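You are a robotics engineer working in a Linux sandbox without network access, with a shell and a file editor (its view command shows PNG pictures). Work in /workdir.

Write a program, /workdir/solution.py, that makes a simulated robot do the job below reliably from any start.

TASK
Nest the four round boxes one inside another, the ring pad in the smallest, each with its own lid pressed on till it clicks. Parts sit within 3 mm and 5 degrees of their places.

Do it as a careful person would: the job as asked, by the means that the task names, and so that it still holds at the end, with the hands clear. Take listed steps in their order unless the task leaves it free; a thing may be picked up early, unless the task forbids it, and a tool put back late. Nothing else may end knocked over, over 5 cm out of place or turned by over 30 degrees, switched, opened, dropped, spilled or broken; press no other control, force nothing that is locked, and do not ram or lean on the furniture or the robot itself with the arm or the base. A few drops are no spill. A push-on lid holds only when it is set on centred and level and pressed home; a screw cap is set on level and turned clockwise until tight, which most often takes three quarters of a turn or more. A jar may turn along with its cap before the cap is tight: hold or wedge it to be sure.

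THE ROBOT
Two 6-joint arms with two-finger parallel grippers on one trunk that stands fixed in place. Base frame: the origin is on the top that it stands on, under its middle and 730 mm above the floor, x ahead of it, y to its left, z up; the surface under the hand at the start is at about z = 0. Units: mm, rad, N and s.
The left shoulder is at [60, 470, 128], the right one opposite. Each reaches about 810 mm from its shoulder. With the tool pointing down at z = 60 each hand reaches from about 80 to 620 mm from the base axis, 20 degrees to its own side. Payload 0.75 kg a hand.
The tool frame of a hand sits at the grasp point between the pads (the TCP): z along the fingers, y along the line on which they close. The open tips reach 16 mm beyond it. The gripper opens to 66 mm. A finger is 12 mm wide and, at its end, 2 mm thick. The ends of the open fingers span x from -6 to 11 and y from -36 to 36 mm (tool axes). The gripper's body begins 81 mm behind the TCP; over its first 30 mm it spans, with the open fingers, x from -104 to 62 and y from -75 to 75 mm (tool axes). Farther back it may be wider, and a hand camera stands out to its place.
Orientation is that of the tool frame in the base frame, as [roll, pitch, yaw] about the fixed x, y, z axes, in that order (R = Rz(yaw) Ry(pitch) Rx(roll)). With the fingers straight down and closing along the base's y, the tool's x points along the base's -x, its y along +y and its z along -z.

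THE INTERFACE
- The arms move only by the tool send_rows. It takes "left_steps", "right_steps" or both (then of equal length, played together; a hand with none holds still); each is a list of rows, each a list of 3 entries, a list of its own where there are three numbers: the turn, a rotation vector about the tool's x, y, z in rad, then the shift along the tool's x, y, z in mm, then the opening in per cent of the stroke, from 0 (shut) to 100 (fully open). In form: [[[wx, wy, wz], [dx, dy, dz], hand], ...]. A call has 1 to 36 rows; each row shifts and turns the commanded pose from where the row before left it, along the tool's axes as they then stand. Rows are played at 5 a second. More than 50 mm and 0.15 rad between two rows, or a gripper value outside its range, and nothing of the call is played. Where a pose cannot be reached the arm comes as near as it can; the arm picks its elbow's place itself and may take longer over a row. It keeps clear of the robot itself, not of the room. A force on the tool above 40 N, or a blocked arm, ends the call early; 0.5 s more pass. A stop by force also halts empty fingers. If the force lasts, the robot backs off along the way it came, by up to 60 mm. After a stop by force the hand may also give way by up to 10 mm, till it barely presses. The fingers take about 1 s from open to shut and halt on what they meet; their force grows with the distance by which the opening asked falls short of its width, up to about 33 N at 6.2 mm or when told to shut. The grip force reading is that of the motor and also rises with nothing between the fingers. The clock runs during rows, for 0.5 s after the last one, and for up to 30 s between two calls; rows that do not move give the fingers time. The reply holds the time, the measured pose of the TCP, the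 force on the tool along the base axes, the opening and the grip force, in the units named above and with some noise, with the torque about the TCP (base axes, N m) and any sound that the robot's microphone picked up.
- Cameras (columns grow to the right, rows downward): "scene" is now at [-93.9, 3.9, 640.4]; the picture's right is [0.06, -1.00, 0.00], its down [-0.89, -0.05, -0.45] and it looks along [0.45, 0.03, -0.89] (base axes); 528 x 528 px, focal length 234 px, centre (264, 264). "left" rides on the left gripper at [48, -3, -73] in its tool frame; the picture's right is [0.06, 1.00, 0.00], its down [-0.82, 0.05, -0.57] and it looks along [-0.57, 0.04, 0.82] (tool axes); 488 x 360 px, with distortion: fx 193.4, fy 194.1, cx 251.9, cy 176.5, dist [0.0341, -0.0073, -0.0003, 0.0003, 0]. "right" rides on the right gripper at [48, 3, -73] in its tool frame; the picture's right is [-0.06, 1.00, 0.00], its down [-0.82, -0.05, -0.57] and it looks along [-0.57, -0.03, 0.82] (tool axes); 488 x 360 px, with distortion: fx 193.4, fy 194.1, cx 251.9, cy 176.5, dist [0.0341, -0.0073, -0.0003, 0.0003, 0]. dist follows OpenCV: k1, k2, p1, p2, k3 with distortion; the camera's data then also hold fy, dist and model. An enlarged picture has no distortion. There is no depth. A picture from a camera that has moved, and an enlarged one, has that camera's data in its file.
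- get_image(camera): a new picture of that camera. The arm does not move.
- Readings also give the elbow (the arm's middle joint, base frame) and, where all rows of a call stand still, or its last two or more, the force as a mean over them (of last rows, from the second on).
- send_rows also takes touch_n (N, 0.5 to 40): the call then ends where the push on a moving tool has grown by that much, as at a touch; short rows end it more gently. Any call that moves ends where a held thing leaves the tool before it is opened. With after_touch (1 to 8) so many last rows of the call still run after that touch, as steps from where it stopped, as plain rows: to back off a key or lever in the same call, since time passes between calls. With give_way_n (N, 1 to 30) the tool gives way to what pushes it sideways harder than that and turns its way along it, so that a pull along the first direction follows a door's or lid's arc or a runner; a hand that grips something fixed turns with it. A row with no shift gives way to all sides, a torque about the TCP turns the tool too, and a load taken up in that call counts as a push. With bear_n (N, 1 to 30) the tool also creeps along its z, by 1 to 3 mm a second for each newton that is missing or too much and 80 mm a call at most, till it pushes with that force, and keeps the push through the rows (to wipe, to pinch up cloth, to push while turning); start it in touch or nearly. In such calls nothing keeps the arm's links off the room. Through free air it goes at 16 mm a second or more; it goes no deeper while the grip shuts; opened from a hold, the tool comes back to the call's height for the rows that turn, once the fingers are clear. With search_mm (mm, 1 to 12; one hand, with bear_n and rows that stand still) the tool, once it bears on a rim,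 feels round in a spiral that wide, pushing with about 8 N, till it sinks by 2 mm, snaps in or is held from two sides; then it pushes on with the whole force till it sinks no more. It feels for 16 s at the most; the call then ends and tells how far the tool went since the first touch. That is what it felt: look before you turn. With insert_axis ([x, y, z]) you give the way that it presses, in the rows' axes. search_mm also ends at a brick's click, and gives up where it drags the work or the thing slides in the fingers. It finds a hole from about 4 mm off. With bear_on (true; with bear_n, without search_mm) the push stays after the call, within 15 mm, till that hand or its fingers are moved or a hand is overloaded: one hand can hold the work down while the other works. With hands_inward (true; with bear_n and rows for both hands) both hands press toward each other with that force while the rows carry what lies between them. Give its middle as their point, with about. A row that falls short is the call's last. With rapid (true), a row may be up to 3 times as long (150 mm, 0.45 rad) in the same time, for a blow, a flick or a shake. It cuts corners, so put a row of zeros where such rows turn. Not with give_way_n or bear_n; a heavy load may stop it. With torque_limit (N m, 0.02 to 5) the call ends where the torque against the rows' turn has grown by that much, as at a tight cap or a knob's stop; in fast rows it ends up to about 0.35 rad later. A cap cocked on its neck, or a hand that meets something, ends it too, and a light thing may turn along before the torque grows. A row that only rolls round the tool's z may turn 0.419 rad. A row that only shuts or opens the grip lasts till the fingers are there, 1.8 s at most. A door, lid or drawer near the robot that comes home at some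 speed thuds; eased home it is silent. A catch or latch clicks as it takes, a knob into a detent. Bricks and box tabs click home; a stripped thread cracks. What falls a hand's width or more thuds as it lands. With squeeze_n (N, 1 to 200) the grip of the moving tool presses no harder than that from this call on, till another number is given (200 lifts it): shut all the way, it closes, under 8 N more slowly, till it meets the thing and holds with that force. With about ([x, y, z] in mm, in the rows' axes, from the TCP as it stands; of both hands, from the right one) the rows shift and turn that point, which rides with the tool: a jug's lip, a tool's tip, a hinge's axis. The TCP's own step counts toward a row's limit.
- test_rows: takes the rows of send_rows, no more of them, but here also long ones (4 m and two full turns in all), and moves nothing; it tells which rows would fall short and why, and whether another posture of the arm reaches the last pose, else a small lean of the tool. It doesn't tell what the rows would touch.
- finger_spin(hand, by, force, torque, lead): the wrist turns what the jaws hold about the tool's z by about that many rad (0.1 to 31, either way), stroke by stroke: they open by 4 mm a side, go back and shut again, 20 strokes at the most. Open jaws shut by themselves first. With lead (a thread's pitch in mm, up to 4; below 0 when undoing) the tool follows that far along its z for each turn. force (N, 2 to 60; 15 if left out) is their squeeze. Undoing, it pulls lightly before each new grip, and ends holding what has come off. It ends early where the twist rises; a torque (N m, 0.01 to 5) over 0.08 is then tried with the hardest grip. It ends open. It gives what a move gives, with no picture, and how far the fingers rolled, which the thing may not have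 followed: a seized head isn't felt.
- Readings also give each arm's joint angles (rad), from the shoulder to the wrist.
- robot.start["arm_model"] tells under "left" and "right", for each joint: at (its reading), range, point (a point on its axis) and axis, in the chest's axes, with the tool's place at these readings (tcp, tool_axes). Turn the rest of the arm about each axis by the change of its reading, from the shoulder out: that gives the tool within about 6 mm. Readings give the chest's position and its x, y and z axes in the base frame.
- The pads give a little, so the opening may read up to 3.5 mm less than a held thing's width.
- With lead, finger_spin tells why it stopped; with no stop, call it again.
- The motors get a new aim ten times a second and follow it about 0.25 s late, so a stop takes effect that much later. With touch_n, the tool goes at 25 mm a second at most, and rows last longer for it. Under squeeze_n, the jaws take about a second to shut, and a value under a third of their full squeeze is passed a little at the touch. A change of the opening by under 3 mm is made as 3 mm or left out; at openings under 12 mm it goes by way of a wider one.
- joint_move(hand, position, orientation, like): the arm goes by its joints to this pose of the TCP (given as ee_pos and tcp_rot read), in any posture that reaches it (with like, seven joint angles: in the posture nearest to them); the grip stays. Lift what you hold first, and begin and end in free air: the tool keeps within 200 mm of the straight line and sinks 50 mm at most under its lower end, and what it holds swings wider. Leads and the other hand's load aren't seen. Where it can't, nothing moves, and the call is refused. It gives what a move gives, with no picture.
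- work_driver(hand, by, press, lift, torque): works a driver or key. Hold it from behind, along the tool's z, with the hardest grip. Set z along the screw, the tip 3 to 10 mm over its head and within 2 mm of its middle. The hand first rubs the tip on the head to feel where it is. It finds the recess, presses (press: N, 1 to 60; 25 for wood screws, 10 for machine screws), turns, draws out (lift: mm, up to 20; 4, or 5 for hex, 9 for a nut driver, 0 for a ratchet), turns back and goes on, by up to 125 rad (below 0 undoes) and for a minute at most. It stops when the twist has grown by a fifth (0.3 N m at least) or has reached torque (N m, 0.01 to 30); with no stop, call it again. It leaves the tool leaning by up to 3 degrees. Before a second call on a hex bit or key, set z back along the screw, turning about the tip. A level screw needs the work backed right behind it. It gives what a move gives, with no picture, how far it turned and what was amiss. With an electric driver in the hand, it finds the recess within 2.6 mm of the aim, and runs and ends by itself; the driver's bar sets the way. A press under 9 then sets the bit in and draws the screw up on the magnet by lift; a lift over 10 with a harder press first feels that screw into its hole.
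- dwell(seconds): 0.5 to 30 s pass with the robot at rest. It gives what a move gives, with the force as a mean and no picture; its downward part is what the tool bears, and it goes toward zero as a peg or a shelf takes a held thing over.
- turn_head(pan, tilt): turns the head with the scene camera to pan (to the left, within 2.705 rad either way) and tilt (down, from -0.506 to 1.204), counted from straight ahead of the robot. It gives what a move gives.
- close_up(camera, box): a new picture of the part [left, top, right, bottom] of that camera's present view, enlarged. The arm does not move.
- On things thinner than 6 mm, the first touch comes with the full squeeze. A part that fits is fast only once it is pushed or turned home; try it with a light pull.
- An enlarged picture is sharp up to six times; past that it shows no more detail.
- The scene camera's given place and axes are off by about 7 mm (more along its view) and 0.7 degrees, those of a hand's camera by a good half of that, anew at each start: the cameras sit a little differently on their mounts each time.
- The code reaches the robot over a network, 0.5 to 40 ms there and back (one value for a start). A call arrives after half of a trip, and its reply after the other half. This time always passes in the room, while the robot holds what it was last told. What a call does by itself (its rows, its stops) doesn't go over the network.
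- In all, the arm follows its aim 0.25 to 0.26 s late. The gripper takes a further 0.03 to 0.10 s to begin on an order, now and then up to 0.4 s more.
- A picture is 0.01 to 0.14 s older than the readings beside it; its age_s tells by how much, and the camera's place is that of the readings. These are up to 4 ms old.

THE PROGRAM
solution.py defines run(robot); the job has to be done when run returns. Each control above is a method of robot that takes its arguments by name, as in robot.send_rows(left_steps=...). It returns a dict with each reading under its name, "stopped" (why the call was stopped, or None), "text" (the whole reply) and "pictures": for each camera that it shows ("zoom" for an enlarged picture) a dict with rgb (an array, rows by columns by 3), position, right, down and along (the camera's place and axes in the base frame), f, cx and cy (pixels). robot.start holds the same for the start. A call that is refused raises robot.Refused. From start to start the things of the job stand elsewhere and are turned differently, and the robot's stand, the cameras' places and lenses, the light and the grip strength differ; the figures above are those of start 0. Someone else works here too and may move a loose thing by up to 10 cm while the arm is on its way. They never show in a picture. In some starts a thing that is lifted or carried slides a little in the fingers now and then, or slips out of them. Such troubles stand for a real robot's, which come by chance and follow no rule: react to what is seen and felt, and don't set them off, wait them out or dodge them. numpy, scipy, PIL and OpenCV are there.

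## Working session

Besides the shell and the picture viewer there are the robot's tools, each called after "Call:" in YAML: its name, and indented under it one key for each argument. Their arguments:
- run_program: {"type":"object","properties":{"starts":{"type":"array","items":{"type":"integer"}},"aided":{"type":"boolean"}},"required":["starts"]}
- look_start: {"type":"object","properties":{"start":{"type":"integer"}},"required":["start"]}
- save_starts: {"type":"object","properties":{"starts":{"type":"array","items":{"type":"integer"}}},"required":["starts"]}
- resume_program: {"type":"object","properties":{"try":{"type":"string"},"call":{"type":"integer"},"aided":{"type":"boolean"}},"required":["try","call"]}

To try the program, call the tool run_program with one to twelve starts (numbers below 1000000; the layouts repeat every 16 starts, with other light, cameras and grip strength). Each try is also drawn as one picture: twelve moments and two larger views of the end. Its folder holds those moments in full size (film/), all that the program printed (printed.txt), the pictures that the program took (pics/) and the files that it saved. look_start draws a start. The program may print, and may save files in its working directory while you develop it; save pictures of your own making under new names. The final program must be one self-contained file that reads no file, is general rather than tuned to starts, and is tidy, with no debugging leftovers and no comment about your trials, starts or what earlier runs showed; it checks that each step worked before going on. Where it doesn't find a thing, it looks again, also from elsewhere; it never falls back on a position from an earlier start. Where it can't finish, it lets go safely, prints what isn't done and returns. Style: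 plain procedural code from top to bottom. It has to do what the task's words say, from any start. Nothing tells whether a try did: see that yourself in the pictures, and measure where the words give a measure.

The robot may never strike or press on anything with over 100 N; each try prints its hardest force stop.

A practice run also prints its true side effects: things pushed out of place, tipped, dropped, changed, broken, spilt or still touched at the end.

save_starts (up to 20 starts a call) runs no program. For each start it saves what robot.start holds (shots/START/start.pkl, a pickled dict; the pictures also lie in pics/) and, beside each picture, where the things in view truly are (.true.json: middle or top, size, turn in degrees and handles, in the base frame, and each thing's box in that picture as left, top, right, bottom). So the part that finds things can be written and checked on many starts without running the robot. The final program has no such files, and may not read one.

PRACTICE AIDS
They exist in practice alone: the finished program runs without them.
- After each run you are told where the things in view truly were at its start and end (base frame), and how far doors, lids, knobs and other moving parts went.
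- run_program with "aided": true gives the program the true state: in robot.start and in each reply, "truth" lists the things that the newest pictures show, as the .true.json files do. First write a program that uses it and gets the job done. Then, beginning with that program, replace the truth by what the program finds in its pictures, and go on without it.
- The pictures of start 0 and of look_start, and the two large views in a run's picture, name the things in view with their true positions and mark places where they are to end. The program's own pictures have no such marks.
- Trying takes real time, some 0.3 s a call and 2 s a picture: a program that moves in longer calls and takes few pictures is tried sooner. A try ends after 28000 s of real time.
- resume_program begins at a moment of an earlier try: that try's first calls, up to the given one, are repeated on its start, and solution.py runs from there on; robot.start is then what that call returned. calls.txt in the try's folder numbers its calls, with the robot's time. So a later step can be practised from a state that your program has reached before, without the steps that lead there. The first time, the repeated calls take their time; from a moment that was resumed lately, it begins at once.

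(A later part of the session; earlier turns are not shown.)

```bash
cd /workdir; cat src/p1.py
```

```text
"""Nest four round boxes, the ring pad in the smallest, and press each lid on till it clicks.

One Kalman filter holds the poses of all parts, the pose of the scene camera and the errors of both arms.
Every picture updates it by the outlines of the parts. Lengths are in mm, angles in rad.
"""
from types import SimpleNamespace as Record

import cv2
import numpy as np
from scipy.linalg import block_diag
from scipy.spatial.transform import Rotation

UP = np.array([0.0, 0.0, 1.0])
BOARD = 9.0
FLOOR = 3.0
KNOB_R, KNOB_H = 8.0, 14.0
POST_R = 32.0
WOOD = np.array([1.0, 0.85, 0.6])
# Radius at the foot, radius at the top, inner radius, height.
SHAPES = {
    'teal box': (76.0, 75.75, 73.3, 95.35), 'pink box': (58.05, 57.75, 55.0, 72.3),
    'yellow box': (40.0, 39.6, 36.95, 49.2), 'purple box': (21.9, 21.7, 18.95, 25.75),
    'teal lid': (79.25, 79.35, 0, 22.25), 'pink lid': (61.15, 61.35, 0, 20.15),
    'yellow lid': (43.2, 43.45, 0, 17.0), 'purple lid': (24.95, 25.05, 0, 13.7),
    'grey pad': (17.65, 17.4, 0, 18.8)}
# Middle and spread of the hue in degrees, and the saturations between which the colour fades in.
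COLOURS = {'teal': (183, 35, 0.15, 0.40), 'pink': (-10, 28, 0.12, 0.25), 'yellow': (43, 30, 0.35, 0.55),
           'purple': (-78, 50, 0.08, 0.24), 'wood': (38, 18, 0.15, 0.22)}
JOINTS = [0, 1, 3, 4, 5, 6]
TIP = np.array([2.5, 0.0, 16.0])
WRIST = 216.0
REACH = 575.0
SHY = 9.0
LEANS = np.radians([0, 5, -5, 10, -10, 15, -15, 20, 25, 30, 35])
STROKE = 66.0
# Doubt about an arm: joint zeros, sag, base shift and turn, tool shift and turn, and what holds only nearby.
ARM_DOUBT = np.repeat([0.035, 0.015, 7.0, 0.01, 1.0, 0.008, 0.25, 0.001], [6, 4, 3, 3, 3, 3, 3, 3])


# ---------------------------------------------------------------- geometry

def turn(vector):
    return cv2.Rodrigues(np.array(vector, float))[0]


def turn_vector(matrix):
    return Rotation.from_matrix(matrix).as_rotvec()


def length(v):
    return np.linalg.norm(v, axis=-1)


def unit(v):
    return v / np.maximum(length(v), 1e-12)[..., None]


def level(v):
    return v * [1, 1, 0]


def angle_between(a, b):
    return np.arctan2(length(np.cross(a, b)), a @ b)


def turn_onto(a, b):
    return turn(unit(np.cross(a, b)) * angle_between(a, b))


def cross_matrix(v):
    return np.array([[0, -v[2], v[1]], [v[2], 0, -v[0]], [-v[1], v[0], 0]])


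def nearest_rotation(columns):
    u, _, vt = np.linalg.svd(np.array(columns, float).T)
    return u @ vt


def ramp(x, low, high):
    return np.clip((x - low) / (high - low), 0, 1)


def aim(bearing, lean=0.0):
    """Tool axes with the fingers pointing down and leaning towards the bearing."""
    return turn(bearing * UP) @ turn([0, -lean, 0]) @ np.diag([-1.0, 1.0, -1.0])


def twist_at(p, axes):
    """Turns shifts along the axes and turns about them at p into a motion about the origin."""
    twist = np.zeros((6, 6))
    twist[:3, :3] = twist[3:, 3:] = axes
    twist[:3, 3:] = cross_matrix(p) @ axes
    return twist


def finger_points(gap, side, taper=0.37, last=84):
    """Edges of a finger, from the point midway between the tips, in tool axes."""
    back = np.arange(0, last + 1, 7.0)
    inner = [np.c_[x * np.minimum(5 + 0.37 * back, 29), side * (gap / 2 + 0.1 * back), -back] for x in (-1, 1)]
    outer = [np.c_[x * np.minimum(5 + taper * back, 29), side * (gap / 2 + np.minimum(1 + 0.42 * back, 26)), -back]
             for x in (-1, 1)]
    return np.vstack(inner + outer)


def body_points():
    """The gripper's rail, camera and camera mount, from the point midway between the tips."""
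    rail = [(x, y, z) for x in (-33, 0, 33) for y in np.linspace(-75, 75, 7) for z in (-84, -120)]
    cameras = [(x, y, z) for x, low in ((60, -86), (-70, -95), (-106, -95)) for y in (-24, 0, 24) for z in (low, -150)]
    return np.array(rail + cameras, float)


# ---------------------------------------------------------------- the arms' model

def read_pose(hand, q):
    """The TCP, the tool's axes, and the joints' axes and places, as the motors tell them."""
    R, shift, axes, points = np.eye(3), np.zeros(3), [], []
    for axis, point, angle in zip(hand.axes, hand.points, q - hand.at):
        axes.append(R @ axis)
        points.append(R @ point + shift)
        step = turn(axis * angle)
        shift = R @ (point - step @ point) + shift
        R = R @ step
    return R @ hand.tcp + shift, R @ hand.tool, np.array(axes), np.array(points)


def weight_levers(hand, q):
    p, _, axes, points = read_pose(hand, q)
    return np.cross(axes[1:5], np.array([points[4], points[4], p, p]) - points[1:5])[:, 2] / 400


def true_pose(hand, q):
    """Like read_pose, but for the point between the fingertips and with the arm's errors as far as known."""
    e = hand.errors
    p, R, axes, points = read_pose(hand, q + e[:6] + np.r_[0, e[6:10] * weight_levers(hand, q), 0])
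    base = turn(e[13:16])
    shift = hand.shoulder - base @ hand.shoulder + e[10:13]
    return (base @ (p + R @ (TIP + e[16:19])) + shift + e[22:25], turn(e[25:28]) @ base @ R @ turn(e[19:22]),
            axes @ base.T, points @ base.T + shift)


def jacobian(p, axes, points):
    return np.vstack([np.cross(axes, p - points).T, axes.T])


def solve(pose_of, hand, p, R, q):
    """Joint angles near q that give this pose."""
    for _ in range(40):
        p_now, R_now, axes, points = pose_of(hand, q)
        step = np.linalg.solve(jacobian(p_now, axes, points), np.r_[p - p_now, turn_vector(R @ R_now.T)])
        q = q + step / max(1, np.abs(step).max() / 0.3)
        q[2] = max(q[2], 0.06)
        if np.abs(step).max() < 2e-5:
            break
    return q


# ---------------------------------------------------------------- the filter

def new_slot(world, doubt):
    start = len(world.state)
    world.state = np.r_[world.state, np.zeros(len(doubt))]
    world.cov = block_diag(world.cov, np.diag(np.square(doubt)))
    return slice(start, len(world.state))


def loosen(world, thing, doubt):
    """Forget how well the thing's pose was known."""
    world.cov[thing.slot, :] = world.cov[:, thing.slot] = 0
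    world.cov[thing.slot, thing.slot] = np.diag(np.square(doubt))


def put(world, thing, p, R, doubt, holder=None):
    """Give a thing a new pose, from now on at rest or fixed to the holder."""
    if holder is not None:
        p, R = holder.R.T @ (p - holder.p), holder.R.T @ R
    thing.holder, thing.base = holder, R
    world.state[thing.slot] = np.r_[p, 0, 0, 0]
    loosen(world, thing, doubt)
    refresh(world)


def pin(world, thing, entry, value, doubt):
    """Tell the filter one entry of a thing's pose."""
    i = thing.slot.start + entry
    gain = world.cov[:, i] / (world.cov[i, i] + doubt ** 2)
    world.state = world.state + gain * (value - world.state[i])
    world.cov = world.cov - np.outer(gain, world.cov[i])
    refresh(world)


def refresh(world):
    """Work out every pose from the filter's state, and how it changes with the state."""
    for hand in world.hands:
        hand.errors = world.state[hand.slot]
        hand.p, hand.R, axes, hand.joints = true_pose(hand, hand.q)
        joints = jacobian(np.zeros(3), axes, hand.joints)
        hand.twist = np.zeros((6, len(world.state)))
        hand.twist[:, hand.slot] = np.hstack([joints, joints[:, 1:5] * weight_levers(hand, hand.q),
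                                              twist_at(hand.shoulder, np.eye(3)), twist_at(hand.p, hand.R),
                                              twist_at(hand.p, np.eye(3))])
        hand.eye.p, hand.eye.R = hand.p + hand.R @ hand.mount.p, hand.R @ hand.mount.R
        hand.eye.twist = hand.twist
    for thing in [world.eye, *world.parts.values()]:
        state, holder = world.state[thing.slot], thing.holder
        thing.p, thing.R = state[:3].copy(), turn(state[3:]) @ thing.base
        thing.twist = np.zeros((6, len(world.state)))
        if holder is not None:
            thing.p, thing.R = holder.p + holder.R @ thing.p, holder.R @ thing.R
            thing.twist += holder.twist
        thing.twist[:, thing.slot] = twist_at(thing.p, np.eye(3) if holder is None else holder.R)


def new_part(world, name):
    colour, kind = name.split()
    r, top, inner, h = SHAPES[name]
    return Record(name=name, colour=colour, kind=kind, r=r, top=top, inner=inner, h=h, under=0.0, known=False,
                  placed=False, heart=np.zeros(3), not_at=[], holder=None, base=np.eye(3),
                  slot=new_slot(world, np.ones(6)))


def new_hand(world, name):
    start = world.robot.start
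    model, chest = start['arm_model'][name], np.array(start['chest position'])
    points = np.array(model['point'])[JOINTS] + chest
    p = np.array(start[name + '_ee_pos'])
    R = Rotation.from_euler('xyz', start[name + '_tcp_rot']).as_matrix()
    eye = given_eye(start['pictures'][name])
    return Record(name=name, axes=unit(np.array(model['axis'])[JOINTS]), points=points, shoulder=points[1],
                  at=np.array(model['at'])[JOINTS], q=np.array(model['at'])[JOINTS],
                  tcp=np.array(model['tcp']) + chest, tool=nearest_rotation(model['tool_axes']),
                  mount=Record(p=R.T @ (eye.p - p) - TIP, R=R.T @ eye.R), eye=Record(name=name),
                  slot=new_slot(world, ARM_DOUBT), opening=STROKE, gap=STROKE, load=None, grasp=None, parked=True,
                  ready=False, friction=new_friction())


def new_world(robot):
    world = Record(robot=robot, state=np.zeros(0), cov=np.zeros((0, 0)), clicked=False, repeats=0)
    world.gains = {name: white_balance(picture) for name, picture in robot.start['pictures'].items()}
    world.hands = [new_hand(world, name) for name in ('left', 'right')]
    world.parts = {name: new_part(world, name) for name in SHAPES}
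    world.eye = Record(name='scene', slot=new_slot(world, np.ones(6)))
    eye = given_eye(robot.start['pictures']['scene'])
    put(world, world.eye, eye.p, eye.R, [6, 6, 7, 0.01, 0.01, 0.01])
    return world


def known_parts(world):
    return [part for part in world.parts.values() if part.known]


def names(parts):
    return [part.name for part in parts]


def floor_of(box):
    return box.p + FLOOR * UP


def rim_of(box):
    return box.p + box.h * UP


def tilt_of(part):
    return angle_between(part.R[:, 2], UP)


def apart(a, b):
    return length(level(a - b))


def is_inside(part, box):
    return part.r < box.inner and apart(part.p, box.p) < box.inner - part.r + 4 and part.holder is None


def container_of(world, part):
    boxes = [box for box in known_parts(world) if is_inside(part, box)]
    return min(boxes, key=lambda box: box.r, default=None)


def with_contents(world, part):
    return [part] + [other for other in known_parts(world) if is_inside(other, part)]


def jostle(world, part, doubt):
    """Allow for a part having slid, with all that stands in it."""
    for axis in (0, 1):
        rows = [other.slot.start + axis for other in with_contents(world, part)]
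        world.cov[np.ix_(rows, rows)] += doubt ** 2


def stands_flat(world, part):
    """Tell whether the part stands level on the board or on the floor of a box, and if so let the filter know."""
    box = container_of(world, part)
    height = part.under + (BOARD if box is None else floor_of(box)[2])
    if part.holder is None and abs(part.p[2] - height) > 0.5: trace('   dz', part.name, part.p[2] - height, tilt_of(part))
    if part.holder is not None or tilt_of(part) > min(0.07, 2.5 / part.r) or abs(part.p[2] - height) > 2.8:
        return False
    for entry, value, doubt in ((2, height, 0.1), (3, 0, 0.001), (4, 0, 0.001)):
        pin(world, part, entry, value, doubt)
    return True


# ---------------------------------------------------------------- pictures

def given_eye(picture):
    return Record(p=np.array(picture['position'], float),
                  R=nearest_rotation([picture['right'], picture['down'], picture['along']]))


def hue_and_saturation(rgb):
    a = rgb[..., 0] - (rgb[..., 1] + rgb[..., 2]) / 2
    b = (rgb[..., 1] - rgb[..., 2]) * 0.866
    return np.degrees(np.arctan2(b, a)), np.hypot(a, b) / (rgb.max(-1) + 12)


def white_balance(picture):
    """Gains that give the wooden board in front of the robot its usual colour."""
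    view = new_view(picture, given_eye(picture))
    pixels = project(view, np.mgrid[150:430:4.0, -300:300:4.0, BOARD:BOARD + 1].reshape(3, -1).T)
    pixels = pixels[np.all((pixels > 0) & (pixels < view.rgb.shape[1::-1]), axis=1)]
    rgb = sample(cv2.GaussianBlur(view.rgb, (0, 0), 1), pixels[None])[0]
    hue, saturation = hue_and_saturation(rgb)
    wood = rgb[(hue > 18) & (hue < 58) & (saturation > 0.14) & (saturation < 0.54) & (rgb[:, 0] > 70)]
    gain = WOOD / np.median(wood / wood[:, :1], axis=0) if len(wood) > 100 else np.ones(3)
    return (gain / gain.mean()).astype(np.float32)


def likeness(rgb, colour):
    hue, saturation = hue_and_saturation(rgb)
    if colour == 'grey':
        warm = np.maximum(ramp(np.abs(hue - 40), 85, 45), ramp(saturation, 0.12, 0.07))
        return ramp(saturation, 0.25, 0.15) * warm * ramp(rgb.max(-1), 45, 70)
    middle, spread, low, high = COLOURS[colour]
    off = np.abs((hue - middle + 180) % 360 - 180)
    return ramp(off, 1.3 * spread, 0.6 * spread) * ramp(saturation, low, high)


def new_view(picture, eye, gain=1.0):
    dist = picture.get('dist')
    return Record(eye=eye, rgb=cv2.GaussianBlur(picture['rgb'].astype(np.float32), (0, 0), 0.6) * gain,
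                  f=np.array([picture['f'], picture.get('fy', picture['f'])]),
                  centre=np.array([picture['cx'], picture['cy']]) - 0.5,
                  dist=np.zeros(5) if dist is None else np.array(dist))


def project(view, points):
    local = (points - view.eye.p) @ view.eye.R
    xy = local[..., :2] / np.maximum(local[..., 2:], 1.0)
    k1, k2, p1, p2, _ = view.dist
    x, y = xy[..., 0], xy[..., 1]
    rr = np.minimum(x * x + y * y, 3.5)
    radial = 1 + k1 * rr + k2 * rr * rr
    bent = np.stack([x * radial + 2 * p1 * x * y + p2 * (rr + 2 * x * x),
                     y * radial + p1 * (rr + 2 * y * y) + 2 * p2 * x * y], -1)
    return bent * view.f + view.centre


def sample(image, pixels):
    pixels = pixels.astype(np.float32)
    return cv2.remap(image, pixels[..., 0], pixels[..., 1], cv2.INTER_LINEAR, borderMode=cv2.BORDER_REPLICATE)


def fill_hull(mask, pixels):
    corners = cv2.convexHull(np.round(pixels.clip(-5000, 5000) * 16).astype(np.int32))
    cv2.fillConvexPoly(mask, corners, 255, cv2.LINE_AA, 4)


def robot_mask(world, view):
    """Where the robot itself, or the picture's border, hides the scene."""
    mask = np.zeros(view.rgb.shape[:2], np.uint8)
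    cube = np.array([(x, y, z) for x in (-1, 1) for y in (-1, 1) for z in (-1, 1)])
    for hand in world.hands:
        own = view.eye is hand.eye
        solids = [finger_points(hand.gap, side, 0.2, 70 if own else 84) @ hand.R.T + hand.p for side in (-1, 1)]
        if not own:
            wrist, elbow = hand.joints[4], hand.joints[2]
            solids += [body_points() @ hand.R.T + hand.p, np.vstack([wrist + 25 * cube, elbow + 25 * cube]),
< truncated lines 378-389 >
...hape[1::-1])
    share = 1.0
    if points is not None:
        pixels = project(whole, points).clip(0, size)
        share = max(np.max((np.ptp(pixels, axis=0) + 6) / size), 1 / 6 if eye is world.eye else 0.4)
    if share > 0.7:
        picture = world.robot.get_image(camera=eye.name)['pictures'][eye.name]
    else:
        corner = np.clip((pixels.min(0) + pixels.max(0) - share * size) / 2, 0, (1 - share) * size)
        box = np.r_[corner, corner + share * size].round().astype(int).tolist()
        picture = world.robot.close_up(camera=eye.name, box=box)['pictures']['zoom']
    view = new_view(picture, eye, world.gains[eye.name])
    view.hidden = robot_mask(world, view)
    return view


def around(part, margin):
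    """Points that enclose a part."""
    angle = np.arange(12) * np.pi / 6
    ring = np.c_[np.cos(angle), np.sin(angle), 0 * angle] * (part.r + margin)
    return np.vstack([ring - margin / 2 * UP, ring + (part.h + margin / 2) * UP]) @ part.R.T + part.p


# ---------------------------------------------------------------- outlines

def outline(part, eye, count=120):
    """Visible edge points, their directions, steps towards the coloured side, and the sort of each edge."""
    axis = part.R[:, 2]
    angle = np.linspace(0, 2 * np.pi, count, endpoint=False)
    out = np.outer(np.cos(angle), part.R[:, 0]) + np.outer(np.sin(angle), part.R[:, 1])
    along = np.cross(axis, out)
    facing = np.sum(out * unit(eye.p - part.p - part.r * out), axis=1)
    top = part.p + part.h * axis
    back, front = facing < -0.02, facing > 0.05
    pieces = [(top + part.top * out[back], along[back], -out[back], 'rim' if part.inner else 'plain')]
    if not part.under:
        pieces.append((part.p + part.r * out[front], along[front], axis + 0 * out[front], 'plain'))
    if part.kind == 'box':
        pieces += [(top + part.inner * out[half], along[half], out[half], sort)
                   for half, sort in ((~front, 'rim'), (front, 'plain'))]
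    if part.kind == 'lid':
        pieces.append((top + part.top * out[front], along[front], -out[front], 'trim'))
    sight = eye.p - part.p
    sight = sight - axis * (sight @ axis)
    if length(sight) > 1.2 * part.r:
        heights = np.linspace(0.1, 0.9, max(3, int(part.h / part.r * count / 9)))[:, None] * part.h
        cos = part.r / length(sight)
        for side in (-1, 1):
            normal = cos * unit(sight) + side * np.sqrt(1 - cos * cos) * np.cross(axis, unit(sight))
            flank = part.p + part.r * normal + heights * axis
            pieces.append((flank, axis + 0 * flank, 0 * flank - normal, 'plain'))
    sort = np.concatenate([np.full(len(piece[0]), piece[3]) for piece in pieces])
    return [np.concatenate([piece[i] for piece in pieces]) for i in range(3)] + [sort]


def hidden_by(part, eye, points, knob_only=False, margin=1.0):
    """Which points lie behind the part, as seen from the eye."""
    start = (points - part.p) @ part.R
    step = (eye.p - part.p) @ part.R - start
    solids = [] if knob_only else [(part.r + margin, -part.under, part.h + margin)]
    if part.kind == 'lid':
        solids.append((KNOB_R + margin, part.h, part.h + KNOB_H + margin))
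    hidden = np.zeros(len(points), bool)
    rise = np.where(np.abs(step[:, 2]) < 1e-6, 1e-6, step[:, 2])
    for radius, low, high in solids:
        t0, t1 = np.sort(np.clip([(low - start[:, 2]) / rise, (high - start[:, 2]) / rise], 0, 1), axis=0)
        nearest = np.clip(-np.sum(start[:, :2] * step[:, :2], 1) / (length(step[:, :2]) ** 2 + 1e-9), t0, t1)
        least, first, last = [length(start[:, :2] + t[:, None] * step[:, :2]) for t in (nearest, t0, t1)]
        hit = (t1 > t0) & (least < radius)
        hidden |= hit & (np.maximum(first, last) > part.inner - margin) if part.kind == 'box' else hit
    return hidden


def find_edges(view, part, others, reach):
    """Look for the part's edges within reach (mm) of where they should be."""
    scale = view.f[0] / max((part.p + part.h * part.R[:, 2] - view.eye.p) @ view.eye.R[:, 2], 60)
    reach = round(float(np.clip(reach * scale, 2, 40)))
    points, along, inward, sort = outline(part, view.eye)
    pixels = project(view, points)
    keep = sample(view.hidden, pixels[None])[0] < 0.1
    for other in others:
        if keep.any():
            keep &= ~hidden_by(other, view.eye, points, other is part)
    if not keep.any():
        return None
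    points, along, inward, sort, pixels = points[keep], along[keep], inward[keep], sort[keep], pixels[keep]
    tangent = unit(project(view, points + 0.1 * along) - pixels)
    normal = tangent[:, ::-1] * [1, -1]
    normal *= -np.sign(np.sum(normal * (project(view, points + 0.1 * inward) - pixels), 1))[:, None]
    slope = np.stack([np.sum(normal * (project(view, points + 0.1 * e) - pixels), 1) for e in np.eye(3)], 1) / 0.1
    trim = round(max(3.5, 2.5 + 1.2 * scale) * 2)
    steps = np.arange(-2 * reach - 8, 2 * reach + trim + 2) / 2
    line = pixels[:, None] + steps[:, None] * normal[:, None]
    strips = [sample(view.rgb, line + k * tangent[:, None]) for k in (-1.5, 0, 1.5)]
    profile = sum(strips) / 3
    like = likeness(profile, part.colour)
    change = np.pad(length(profile[:, 2:] - profile[:, :-2]) / (profile[:, 1:-1].mean(2) + 30), ((0, 0), (1, 1)))
    inside = np.max([np.roll(like, k, 1) for k in (2, 3, 5)], axis=0)
    outside = np.minimum(np.roll(like, -3, 1), np.roll(like, -5, 1))
    if part.kind == 'pad':
        brightness = profile.mean(2) + 1
        outside *= ramp(np.roll(brightness, -4, 1) / np.roll(brightness, 4, 1), 0.5, 0.75)
    both_sides = np.minimum(np.roll(like, 6, 1), np.roll(like, -trim, 1))
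    drop = np.where(sort[:, None] == 'trim', both_sides, inside - outside)
    strength = cv2.blur(change, (3, 1)) * (sample(view.hidden, line) < 0.5)
    best = (drop.clip(0) * strength * (np.abs(steps) <= reach) / (1 + (steps / reach) ** 2)).argmax(1)
    rows = np.arange(len(best))
    # The two edges of a rim that looks thin blur into one, so its middle is measured.
    width = (part.top - part.inner) * np.abs(np.sum(slope * inward, 1))
    thin = (sort == 'rim') & (width < 3.6)
    span = np.arange(-10, 5)
    window = rows[:, None], (best[:, None] + span).clip(0, len(steps) - 1)
    counts = span >= -4 - 2 * np.where(thin, width, 0)[:, None]
    weight = counts * change[window] ** np.where(thin, 1, 2)[:, None]
    offset = np.sum(weight * steps[window[1]], 1) / (weight.sum(1) + 1e-9) + thin * width / 2
    across = length(strips[0] - strips[2]) / 3 / (profile.mean(2) + 30)
    good = (drop[rows, best] > 0.35) & (strength[rows, best] > 0.03)
    good &= np.sum(counts * across[window], 1) < 0.55 * np.sum(counts * change[window], 1)
    faint = thin | (like[:, np.abs(steps) <= 3].min(1) > 0.5) & (part.kind != 'pad')
    motion = np.hstack([slope, np.cross(points, slope)])[good] @ (part.twist - view.eye.twist)
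    return Record(part=part, expected=np.sum(good | ~faint), motion=motion, offset=offset[good],
                  reach=np.full(good.sum(), reach), tolerance=max(1.0, 0.35 * scale),
                  view=view, pixels=pixels[good], normal=normal[good],  # trace(
                  noise=np.hypot(1.0 + thin[good], 0.7 * length(slope[good])))


def fit(world, views, parts, reaches):
    """Update the filter till the parts' outlines meet the edges. Notes for each part how many of them do."""
    prior, stiffness = world.state.copy(), np.linalg.inv(world.cov)
    for reach in reaches:
        found = [find_edges(view, part, known_parts(world), reach) for view in views for part in parts]
        found = [edges for edges in found if edges is not None]
        motion = np.vstack([np.zeros((0, len(prior)))] + [edges.motion for edges in found])
        offset, noise, widest = [np.concatenate([[]] + [getattr(edges, key) for edges in found])
                                 for key in ('offset', 'noise', 'reach')]
        step = np.zeros(len(prior))
        for share in np.geomspace(1, 0.15, 6):
            scale = np.maximum(share * widest, 0.5 * noise)
            weight = 1 / (noise * (1 + ((offset - motion @ step) / scale) ** 2)) ** 2
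            information = motion.T @ (motion * weight[:, None]) + stiffness
            step = np.linalg.solve(information, motion.T @ (weight * offset) - stiffness @ (world.state - prior))
        world.state = world.state + step
        refresh(world)
    cov = np.linalg.inv(information)
    world.cov = (cov + cov.T) / 2
    for part in parts:
        own = [edges for edges in found if edges.part is part]
        part.expected = sum(edges.expected for edges in own)
        part.met = sum(np.sum(np.abs(edges.offset - edges.motion @ step) < edges.tolerance) for edges in own)
    trace_fit(world, views, parts, found, step)


# ---------------------------------------------------------------- finding things

def template(part, towards):
    """For feet seen from these directions: points that have the part's colour, and points that have not."""
    def ring(radius, height, half_angle, count, side=1):
        angle = np.linspace(-half_angle, half_angle, count)
        return np.c_[side * radius * np.cos(angle), radius * np.sin(angle), np.full(count, height)]
    plain = [ring(part.r + 5, 0, 1.3, 8), ring(part.r + 5, part.h, 1.3, 8, -1)]
    if part.kind == 'box':
        coloured = [ring(part.r, share * part.h, 1.2, 7) for share in (0.2, 0.5, 0.8)]
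        coloured.append(ring(part.r - 1.5, part.h, 1.4, 5, -1))
        plain += [ring(0.7 * part.r, part.h, 2.8, 9), ring(0.3 * part.r, part.h, 2.4, 4)]
    else:
        coloured = [ring(0.85 * part.r, part.h, 2.9, 14), ring(0.55 * part.r, part.h, 2.0, 6),
                    ring(part.r, part.h / 2, 1.2, 5)]
    axes = np.stack([towards, np.cross(UP, towards), UP + 0 * towards], 1)
    return np.vstack(coloured) @ axes, np.vstack(plain) @ axes


def candidates(world, views, part):
    """The likeliest places of a part: on the table, or in a box that has room for it."""
    feet = np.mgrid[40:660:5.0, -520:520:5.0, BOARD:BOARD + 1].reshape(3, -1).T
    others = [other for other in known_parts(world) if other is not part]
    for other in others:
        feet = feet[apart(feet, other.p) > other.r + part.r - 12]
    for stand, radius in [(0 * UP, POST_R + 20)] + [(hand.shoulder, 80) for hand in world.hands]:
        feet = feet[apart(feet, stand) > radius + part.r]
    best = np.zeros(len(feet))
    for view in views:
        like = likeness(view.rgb, part.colour).astype(np.float32)
        covered = np.zeros(like.shape, np.uint8)
        for other in others:
            if np.all((around(other, 1) - view.eye.p) @ view.eye.R[:, 2] > 10):
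                fill_hull(covered, project(view, around(other, 1)))
        clear = (1 - view.hidden) * np.where(covered > 0, like * all(o.colour != part.colour for o in others), 1)
        if part.kind == 'pad':
            clear *= covered == 0
        layers = np.dstack([like * clear, clear]).astype(np.float32)
        near = sample(cv2.dilate(layers[..., 0], np.ones((25, 25))), project(view, feet + [0, 0, part.h / 2])[:, None])
        near = np.nonzero((near[:, 0] > 0.5) | (part.kind == 'box'))[0]
        if len(near):
            shares = []
            for points in template(part, unit(level(view.eye.p - feet[near]))):
                seen = sample(layers, project(view, feet[near, None] + points))
                shares.append(seen[..., 0].sum(1) / (seen[..., 1].sum(1) + 2))
            best[near] = np.maximum(best[near], shares[0] - shares[1])
    for place in part.not_at:
        best[apart(feet, place) < 0.6 * part.r] *= 0.6
    places = []
    while len(places) < 3 and best.max() > 0.2:
        places.append(feet[best.argmax()])
        best[length(feet - places[-1]) < 0.6 * part.r] = 0
    floors = [floor_of(box) for box in others
              if box.inner > part.r and not any(is_inside(other, box) for other in others)]
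    return places + [floor for floor in floors
                     if part.kind != 'pad' or all(apart(floor, place) > 6 for place in part.not_at)]


def is_seen(part):
    return part.met >= max(25, 0.45 * part.expected)


def is_missed(part):
    return part.expected >= 40 and part.met < 0.35 * part.expected


def search(world, views, part):
    """Find a part anew, lying flat or tilted, and tell whether that worked."""
    saved, best = (world.state.copy(), world.cov.copy(), part.holder, part.base, part.known), None
    for place in candidates(world, views, part):
        for tilt, favour in ((0.004, 1.1), (0.12, 1.0)):
            world.state, world.cov, part.known = saved[0].copy(), saved[1].copy(), True
            put(world, part, place + part.under * UP, np.eye(3), [40, 40, 2.5, tilt, tilt, 0.001])
            fit(world, views, [part], (20, 15, 10, 7, 4, 2, 1, 0))
            if is_seen(part) and (best is None or favour * part.met > best[0]):
                best = favour * part.met, part.met, part.expected, world.state, world.cov
        if best is not None and best[1] > 0.7 * best[2] > 30:
            break
    if best is None:
        world.state, world.cov, part.holder, part.base, part.known = saved
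    else:
        _, part.met, part.expected, world.state, world.cov = best
    refresh(world)
    return best is not None


def observe(world, views, reach=4):
    """Update everything from the views. Gives the parts that are not where they were thought to be."""
    reaches = [*np.geomspace(reach, 0.8, int(reach ** 0.5) + 2), 0]
    parts = known_parts(world)
    for part in parts:
        world.cov[part.slot, part.slot] += np.diag(np.square([0.05] * 3 + [0.0005] * 3))
    state, cov = world.state.copy(), world.cov.copy()
    fit(world, views, parts, reaches)
    missed = [part for part in parts if is_missed(part)]
    if missed:
        world.state, world.cov = state, cov
        refresh(world)
        fit(world, views, [part for part in parts if part.name not in names(missed)], reaches)
    for part in filter(is_seen, parts):
        stands_flat(world, part)
    return missed


def forget(world, part):
    """Mark a part and what stands in it as to be found anew."""
    part.not_at = part.not_at[-1:] + [part.p]
    for other in with_contents(world, part):
        other.known = other.placed = False


def search_all(world, views):
    for part in world.parts.values():
        if not part.known and search(world, views, part):
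            stands_flat(world, part)


def survey(world):
    """Check the whole table with the scene camera, and search for what has moved or is not yet found."""
    world.views = [take(world, world.eye, np.array([(x, side * y, 0) for x in (80, 560) for y in (-15, 440)]))
                   for side in (1, -1)]
    for part in observe(world, world.views):
        if part.holder is None and container_of(world, part) is None:
            trace('MISSED', part.name, part.met, part.expected)
            forget(world, part)
    search_all(world, world.views)
```

```bash
cd /workdir; sed -n 372,392p src/p1.py; cat src/p2.py src/p3.py
```

```text
    for hand in world.hands:
        own = view.eye is hand.eye
        solids = [finger_points(hand.gap, side, 0.2, 70 if own else 84) @ hand.R.T + hand.p for side in (-1, 1)]
        if not own:
            wrist, elbow = hand.joints[4], hand.joints[2]
            solids += [body_points() @ hand.R.T + hand.p, np.vstack([wrist + 25 * cube, elbow + 25 * cube]),
                       np.vstack([wrist + 30 * cube, hand.p - 130 * hand.R[:, 2] + 30 * cube])]
        for points in solids:
            if own or np.all((points - view.eye.p) @ view.eye.R[:, 2] > 10):
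                fill_hull(mask, project(view, points))
    mask[[0, -1]] = mask[:, [0, -1]] = 255
    return cv2.dilate(mask, np.ones((9, 9))).astype(np.float32) / 255


def take(world, eye, points=None):
    """A new view from this eye, enlarged to the part of it that shows the points."""
    whole = new_view(world.robot.start['pictures'][eye.name], eye)
    size = np.array(whole.rgb.shape[1::-1])
    share = 1.0
    if points is not None:
        pixels = project(whole, points).clip(0, size)


# ---------------------------------------------------------------- moving

def new_friction():
    """A joint rests short of its command by an offset, a share of its load, and a band in the way it came."""
    lag = np.array([[0, 0, 2.2], [5.5, -25, 16.3], [-5.2, 0, 6.5], [0, 0, 2.4], [0, 0, 4.1], [0, 0, 2.0]]) / 1000
    return Record(lag=lag, cov=np.array([np.diag(0.2 * np.abs(row) + [0.001, 0, 0]) ** 2 for row in lag]))


def lag_terms(hand, q, way):
    load = np.r_[1, abs(weight_levers(hand, q)[0]), 1, 1, 1, 1]
    return np.c_[np.ones(6), load, load * way]


def command_for(hand, q, way):
    return q + np.sum(hand.friction.lag * lag_terms(hand, q, way), axis=1)


def learn_friction(hand, goal, way):
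    friction = hand.friction
    for j, row in enumerate(lag_terms(hand, goal, way)):
        friction.cov[j] += np.diag([0.0005, 0, 0.0002]) ** 2
        if way[j]:
            gain = friction.cov[j] @ row / (row @ friction.cov[j] @ row + 0.0028 ** 2)
            friction.lag[j] += gain * np.clip(goal[j] - hand.q[j], -0.01, 0.01)
            friction.cov[j] -= np.outer(gain, row @ friction.cov[j])


def note(world, reply):
    """Take in a reply's readings."""
    for hand in world.hands:
        R = Rotation.from_euler('xyz', reply[hand.name + '_tcp_rot']).as_matrix()
        q = solve(read_pose, hand, np.array(reply[hand.name + '_ee_pos']), R,
                  np.array(reply[hand.name + '_joint angles'])[JOINTS])
        keep = 0.85 * np.exp(-length(q - hand.q) / 0.4)
        nearby = slice(hand.slot.stop - 6, hand.slot.stop)
        world.state[nearby] *= keep
        world.cov[nearby, :] *= keep
        world.cov[:, nearby] *= keep
        world.cov[nearby, nearby] += np.diag(ARM_DOUBT[-6:] ** 2) * (1 - keep ** 2)
        hand.q, hand.gap = q, reply[hand.name + '_finger_gap']
        hand.force = np.array(reply[hand.name + '_ft_force'])
    heard = ' '.join(line for line in reply['text'].lower().splitlines() if line.startswith('heard'))
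    world.clicked |= 'snap' in heard or 'click' in heard
    refresh(world)


def lose_load(world, hand):
    part, hand.load = hand.load, None
    put(world, part, part.p, np.eye(3), np.ones(6))
    part.known = False


def play(world, hand, commands, **options):
    """Command these joint angles, one set a row."""
    rows = []
    for q in commands:
        p, R = read_pose(hand, q)[:2]
        shift, spin = p - hand.command.p, turn_vector(R @ hand.command.R.T)
        count = int(max(length(shift) / 48, length(spin) / 0.14)) + 1
        for i in range(count):
            axes = turn(spin * i / count) @ hand.command.R
            rows.append([(spin @ axes / count).tolist(), (shift @ axes / count).tolist(), hand.opening / STROKE * 100])
        hand.command = Record(p=p, R=R, q=q)
    hand.parked = False
    for first in range(0, len(rows), 36):
        reply = world.robot.send_rows(**{hand.name + '_steps': rows[first:first + 36]}, **options)
        note(world, reply)
        why = reply['stopped'] or ('out of reach' in reply['text'] and 'a pose is out of reach')
        if why:
            p, R = read_pose(hand, hand.q)[:2]
            hand.command = Record(p=p, R=R, q=hand.q)
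            if hand.load is not None and 'left the tool' in why:
                lose_load(world, hand)
            raise RuntimeError(f'the {hand.name} arm was stopped: {why}')


def follow(world, hand, path, learn=True):
    """Move the joints along the path, leading each by its friction, and leave them at ease."""
    start, turning_point, way = hand.q, hand.q.copy(), np.zeros(6)
    commands = []
    for q in path:
        moving = np.abs(q - turning_point) > 0.0004
        way = np.where(moving, np.sign(q - turning_point), way)
        turning_point = np.where(moving, q, turning_point)
        if not commands:
            commands.append(command_for(hand, start, 0.7 * way))
        commands.append(command_for(hand, q, way))
    play(world, hand, commands + commands[-1:] * 2 + [command_for(hand, path[-1], 0.2 * way)])
    trace_move(world, hand, start, path[-1], way, commands[-1], learn)
    if learn:
        learn_friction(hand, path[-1], way)


def straight(hand, p, R, speed, start=None):
    """Joint angles along a straight line, one set a row, easing in and out."""
    q = hand.q if start is None else start
    p0, R0 = true_pose(hand, q)[:2]
    spin = turn_vector(R @ R0.T)
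    count = int(max(length(p - p0), 250 * length(spin)) / (0.2 * speed) * 1.3) + 2
    path = []
    for t in np.linspace(0, 1, count + 1)[1:]:
        t -= 0.8 * np.sin(2 * np.pi * t) / (2 * np.pi) * (0.4 if t < 0.5 else 1)
        q = solve(true_pose, hand, p0 + t * (p - p0), turn(t * spin) @ R0, q)
        path.append(q)
    return path


def move(world, hand, p, R, speed=60, learn=True):
    follow(world, hand, straight(hand, p, R, speed), learn)


def set_opening(world, hand, opening, **options):
    hand.opening = opening
    play(world, hand, [hand.command.q] * 3, **options)


def bearing_of(hand, p):
    return np.arctan2(*(p - hand.shoulder)[1::-1])


def stretch(hand, p, R):
    return length(p - WRIST * R[:, 2] - hand.shoulder)


def within_reach(hand, p, R):
    """The tool's axes, leaning outwards as far as it takes to reach p."""
    outwards = turn(0.01 * np.cross(unit(level(p - hand.shoulder)), UP))
    for _ in range(90):
        if stretch(hand, p, R) <= REACH:
            break
        R = outwards @ R
    return R


def safe_height(world, hand):
    """How high the fingertips must be for hand and load to pass over everything."""
    top = max([BOARD] + [part.p[2] + part.h + (KNOB_H if part.kind == 'lid' else 0)
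                         for part in known_parts(world) if part.holder is None])
    if hand.load is None:
        return max(top + 35, 140)
    return top + 22 + hand.load.under + np.max((hand.p - hand.load.p) @ hand.load.R[:, 2])


def travel(world, hand, p, R):
    """Go up, across and down to a pose."""
    height = safe_height(world, hand)
    speed = 200 if hand.load is None else 130
    path = [hand.q]
    if hand.p[2] < height - 3:
        above = level(hand.p) + height * UP
        path += straight(hand, above, within_reach(hand, above, hand.R), speed * 0.7)
    above = level(p) + max(height, p[2]) * UP
    bearing = bearing_of(hand, above)
    roll = turn_vector(aim(bearing).T @ turn_onto(R[:, 2], -UP) @ R)[2]
    mirror = hand.axes[0, 2]
    start, guess = path[-1], np.array([mirror * bearing, 0.2, 1.3, 0, 1.6, mirror * roll])
    end = solve(true_pose, hand, above, within_reach(hand, above, R), guess)
    count = int(np.max(np.abs(end - start) * [550, 450, 350, 250, 250, 250]) / (0.2 * speed)) + 3
    for t in (1 - np.cos(np.linspace(0, np.pi, count + 1)[1:])) / 2:
        q = start + t * (end - start)
        p_now, R_now = true_pose(hand, q)[:2]
        if p_now[2] < height - 4:
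            p_now[2] = height - 4
            q = solve(true_pose, hand, p_now, within_reach(hand, p_now, R_now), q)
        path.append(q)
    if p[2] < height - 1:
        path += straight(hand, p, R, speed * 0.6, path[-1])
    follow(world, hand, path)


def rest_place(hand):
    return hand.shoulder * [1, 1, 0] + [270, -0.04 * hand.shoulder[1], 200]


def park(world, hand):
    """Take a hand out of the way."""
    if not hand.parked:
        travel(world, hand, rest_place(hand) - 16 * UP, aim(0))
        hand.parked = True


def reach_out(world, hand, p, R):
    """Travel to a pose, with the other hand out of the way."""
    for other in world.hands:
        if other is not hand:
            park(world, other)
    travel(world, hand, p, R)


def take_command(world, hand, p):
    """Go to a pose by the joints; that also makes the commanded pose known."""
    R = aim(bearing_of(hand, p))
    note(world, world.robot.joint_move(hand=hand.name, position=p.tolist(), like=np.insert(hand.q, 2, 0).tolist(),
                                       orientation=Rotation.from_matrix(R).as_euler('xyz').tolist()))
    hand.command = Record(p=p, R=R, q=solve(read_pose, hand, p, R, hand.q))


def find_fingertips(world, hand):
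    """Place the hand's camera by where it sees the corners of the fingertips."""
    for opening, inwards in ((42, 0), (27, 0.25), (52, 0.5), (34, -0.3)):
        take_command(world, hand, rest_place(hand) - [0, inwards * hand.shoulder[1], 0])
        set_opening(world, hand, opening)
        view = new_view(world.robot.close_up(camera=hand.name, box=[150, 70, 350, 218])['pictures']['zoom'], hand.mount)
        rgb = cv2.GaussianBlur(view.rgb, (0, 0), 1.0)
        bright = rgb.max(2)
        between = (np.median(bright[:120]) + np.median(bright[-50:, :60])) / 2
        dark = ((bright < between) & (np.ptp(rgb, axis=2) < 0.25 * bright + 5)).astype(np.float32)
        rays, misfit = [], 0
        for side in (-1, 1):
            corner = project(view, np.array([5, side * hand.gap / 2, 0]))
            wedge = np.zeros((41, 41), np.uint8)
            fill_hull(wedge, project(view, finger_points(hand.gap, side, 0.2, 28)) - corner + 20)
            match = cv2.matchTemplate(dark, wedge.astype(np.float32) / 255, cv2.TM_SQDIFF) / wedge.size
            left, top = np.maximum(corner - 85, 0).astype(int)
            least, _, at, _ = cv2.minMaxLoc(match[top:top + 130, left:left + 130])
            ray = hand.mount.R @ np.r_[(np.add(at, [left + 20, top + 20]) - view.centre) / view.f, 1]
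            rays.append(ray / ray[2])
            misfit = max(misfit, least)
        skew, span, _ = rays[1] - rays[0]
        place = [5, 0, 0] - np.mean(rays, axis=0) * (hand.gap + 0.35) / span
        trace('tips', hand.name, misfit, skew / span, place - hand.mount.p)
        if misfit < 0.08 and abs(skew / span) < 0.03 and length(place - hand.mount.p) < 18:
            hand.mount.p, hand.parked = place, inwards <= 0
            refresh(world)
            return
    raise RuntimeError(f'the {hand.name} camera does not show the fingertips')


# ---------------------------------------------------------------- looking at the work

def look(world, hand, parts, reach=4, scene=False):
    """Measure these parts with a hand's camera, and perhaps the scene camera too. Gives those that are missed."""
    for part in parts:
        jostle(world, part, 0.3)
    points = np.vstack([around(part, reach + 4) for part in parts])
    views = [take(world, eye, points) for eye in [hand.eye] + [world.eye] * scene]
    missed = names(observe(world, views, reach))
    for part in parts:  # trace(
        trace('  ', part.name, '%d/%d' % (part.met, part.expected), part.p, 'axis', (part.R[:2, 2] * 1000).round(), *(['held', hand.R.T @ (part.p - hand.p), (hand.R.T @ part.R[:, 2] * 1000)[:2].round()] if part.holder else []))
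    return [part for part in parts if part.name in missed]


def check_place(world, hand, part, reach, others=(), scene=False):
    """Measure a part that must be in plain view."""
    look(world, hand, [part, *others], reach, scene)
    if not is_seen(part):
        forget(world, part)
        search_all(world, [take(world, hand.eye)])
        raise RuntimeError(f'the {part.name} is not where it should be')


def hold_doubt(hand, size):
    """How a load may shift and turn in the fingers."""
    loose = 1 if hand.grasp.side else 0.2
    return size * np.array([1, loose, 1, 0.03 * loose, 0.03, 0.03])


def check_load(world, hand, others=(), reach=4):
    """Measure how the load sits in the fingers, and the parts that it is going to."""
    for wide in (reach, 14):
        loosen(world, hand.load, hold_doubt(hand, wide / 4))
        missed = look(world, hand, [hand.load, *others], wide, True)
        if hand.load.met > 0.55 * hand.load.expected:
            break
    if hand.gap < 0.4 * hand.grasp.width or missed:
        raise RuntimeError(f'the {(missed or [hand.load])[0].name} is not where it should be')


def find_arm(world, hand):
    """Learn the first of an arm's errors from two wide views of the parts."""
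    teal, hand.opening = world.parts['teal box'], STROKE
    for far in (0, 1):
        p = level(hand.shoulder + (0.6 + 0.15 * far) * (teal.p - hand.shoulder)) + (190 - 30 * far) * UP
        reach_out(world, hand, p, aim(bearing_of(hand, p) + (0.5 - far) * 0.8, 0.1 + 0.1 * far))
        views, state, cov = [take(world, hand.eye)], world.state, world.cov
        for shift in ((0, 0), (18, 0), (-18, 0), (0, 18), (0, -18)):
            world.state, world.cov = state.copy(), cov.copy()
            world.state[hand.slot.start + 10:hand.slot.start + 12] += shift
            refresh(world)
            observe(world, views, 12 if far else 28)
            if sum(part.met for part in known_parts(world)) > 0.5 * sum(part.expected for part in known_parts(world)):
                break
        else:
            world.state, world.cov = state, cov
            refresh(world)
            raise RuntimeError(f'the {hand.name} camera does not show the parts as the scene camera does')


def look_for(world, part):
    """Search for a part from the scene camera's clear view, and then from above with the hands' cameras."""
    if part.known:
        return
    for hand in world.hands:
        park(world, hand)
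    survey(world)
    places = [level(part.p)] + [np.array([x, y, 0]) for y in (0, 180, -180, 320, -320) for x in (220, 440)]
    for place in places:
        hand = min(world.hands, key=lambda hand: apart(hand.shoulder, place))
        p = place + 40 * unit(level(hand.shoulder - place)) + 150 * UP
        R = within_reach(hand, p, aim(bearing_of(hand, p), 0.15))
        if not part.known and hand.ready and p[0] > 150 and 250 < stretch(hand, p, R) <= REACH:
            reach_out(world, hand, p, R)
            views = [take(world, hand.eye)]
            observe(world, views)
            search_all(world, views)
    if not part.known:
        part.not_at = []
        raise RuntimeError(f'the {part.name} is nowhere to be seen')


# ---------------------------------------------------------------- planning

def new_grasp(part, lean, side):
    """A lid is taken by its knob, a wide box by the wall on one side, and a small thing across its top."""
    if part.kind == 'lid':
        point, width = [0, 0, part.h + 3 + 5 * np.sin(abs(lean))], 2 * KNOB_R
    elif side:
        point, width = [0, side * (part.top + part.inner) / 2, part.h - 11 - part.r / 9], part.top - part.inner
    else:
        point, width = [0, 0, 0.63 * part.h], 2 * part.r
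    axes = aim(0, lean)
    return Record(lean=lean, side=side, foot=-(point @ axes), axis=UP @ axes, width=width,
                  opening=width + 15, release=width + 10)


def tool_pose(grasp, bearing, foot, axis=UP):
    """The hand's pose when the part that it holds has this foot and axis."""
    R = aim(bearing, grasp.lean)
    R = turn_onto(R @ grasp.axis, axis) @ R
    return foot - R @ grasp.foot, R


def clearance(world, part, p, R, opening):
    """How far the hand stays from everything but this part."""
    points = np.vstack([finger_points(opening, -1, 0.25), finger_points(opening, 1, 0.25), body_points()]) @ R.T + p
    gaps = [length(level(points)) - POST_R, 3 * (points[:, 2] - BOARD)]
    for other in known_parts(world):
        if other.name != part.name:
            local = (points - other.p) @ other.R
            radius = length(local[:, :2])
            top = other.h + (KNOB_H if other.kind == 'lid' else 0)
            aside = other.inner - radius if apart(p, other.p) < other.inner else radius - other.r
            gaps.append(np.maximum(aside, local[:, 2] - top))
    return np.min(gaps)


def best_bearing(world, hand, part, grasp, foot, axis, height, opening, shy=0.0):
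    """The cost of the best way to hold the part at this place and up to this height above, and its bearing."""
    natural, best = bearing_of(hand, foot), (np.inf, 0.0)
    for off in sorted(np.radians(np.arange(-90, 91, 15)), key=abs):
        cost = 0.5 * off ** 2
        if cost > best[0]:
            break
        p, R = tool_pose(grasp, natural + off, foot, axis)
        p = p + shy * unit(level(foot - p))
        far = max(stretch(hand, p, R), stretch(hand, p + height * UP, R))
        if far < REACH and stretch(hand, p, R) > 200:
            room = clearance(world, part, p, R, opening)
            cost += 3 * ramp(room, 16, 0) ** 2 + 0.3 * ramp(far, 540, REACH)
            if room > 1.5 and cost < best[0]:
                best = cost, natural + off
    return best


def best_plan(world, part, foot, height=30, shy=0.0):
    """The best hand and grasp to take the part to this place. The cost is infinite if there is none."""
    sides = (-1, 1) if part.kind == 'box' and 2 * part.r > STROKE - 15 else (0,)
    choices = [(hand, new_grasp(part, lean, side)) for lean in LEANS for hand in world.hands for side in sides]
    best = Record(cost=np.inf)
    for hand, grasp in [(part.holder, part.holder.grasp)] if part.holder else choices:
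        cost, taking = 8 * grasp.lean ** 2 + 0.15 * hand.parked, None
        if cost < best.cost and not part.holder:
            more, taking = best_bearing(world, hand, part, grasp, part.p, part.R[:, 2], 20, grasp.opening)
            cost += more
        if cost < best.cost:
            more, bearing = best_bearing(world, hand, part, grasp, foot, UP, height, grasp.release, shy)
            if cost + more < best.cost:
                best = Record(cost=cost + more, hand=hand, grasp=grasp, taking=taking, bearing=bearing, foot=foot)
    return best


def free_spots(world, part):
    """Places where the part could stand, each with the share of bare board under it."""
    spots = np.mgrid[100:480:20.0, -340:341:20.0, BOARD:BOARD + 1].reshape(3, -1).T
    for other in known_parts(world):
        if other is not part:
            spots = spots[apart(spots, other.p) > other.r + part.r + 10]
    spots = spots[length(level(spots)) > POST_R + part.r + 30]
    angle = np.arange(12) * np.pi / 6
    rings = spots[:, None] + min(part.r, 30) * np.c_[np.cos(angle), np.sin(angle), 0 * angle]
    wood = [sample(likeness(view.rgb, 'wood').astype(np.float32) * (1 - view.hidden), project(view, rings))
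            for view in world.views]
    return zip(spots + part.under * UP, np.max(wood, axis=0).mean(1))


def best_detour(world, part, *onward):
    """The best plan to stand the part on a free spot, from where it can be taken onward."""
    best = Record(cost=np.inf)
    for spot, wood in sorted(free_spots(world, part), key=lambda pair: apart(pair[0], part.p)):
        cost = 8 * (1 - wood) + apart(spot, part.p) / 200
        if cost < best.cost and onward:
            cost += best_plan(world, Record(**{**vars(part), 'p': spot, 'R': np.eye(3), 'holder': None}), *onward).cost
        if cost < best.cost:
            plan = best_plan(world, part, spot)
            plan.cost += cost
            best = plan if plan.cost < best.cost else best
    if best.cost == np.inf:
        raise RuntimeError(f'no hand can take the {part.name} to its place')
    return best
```

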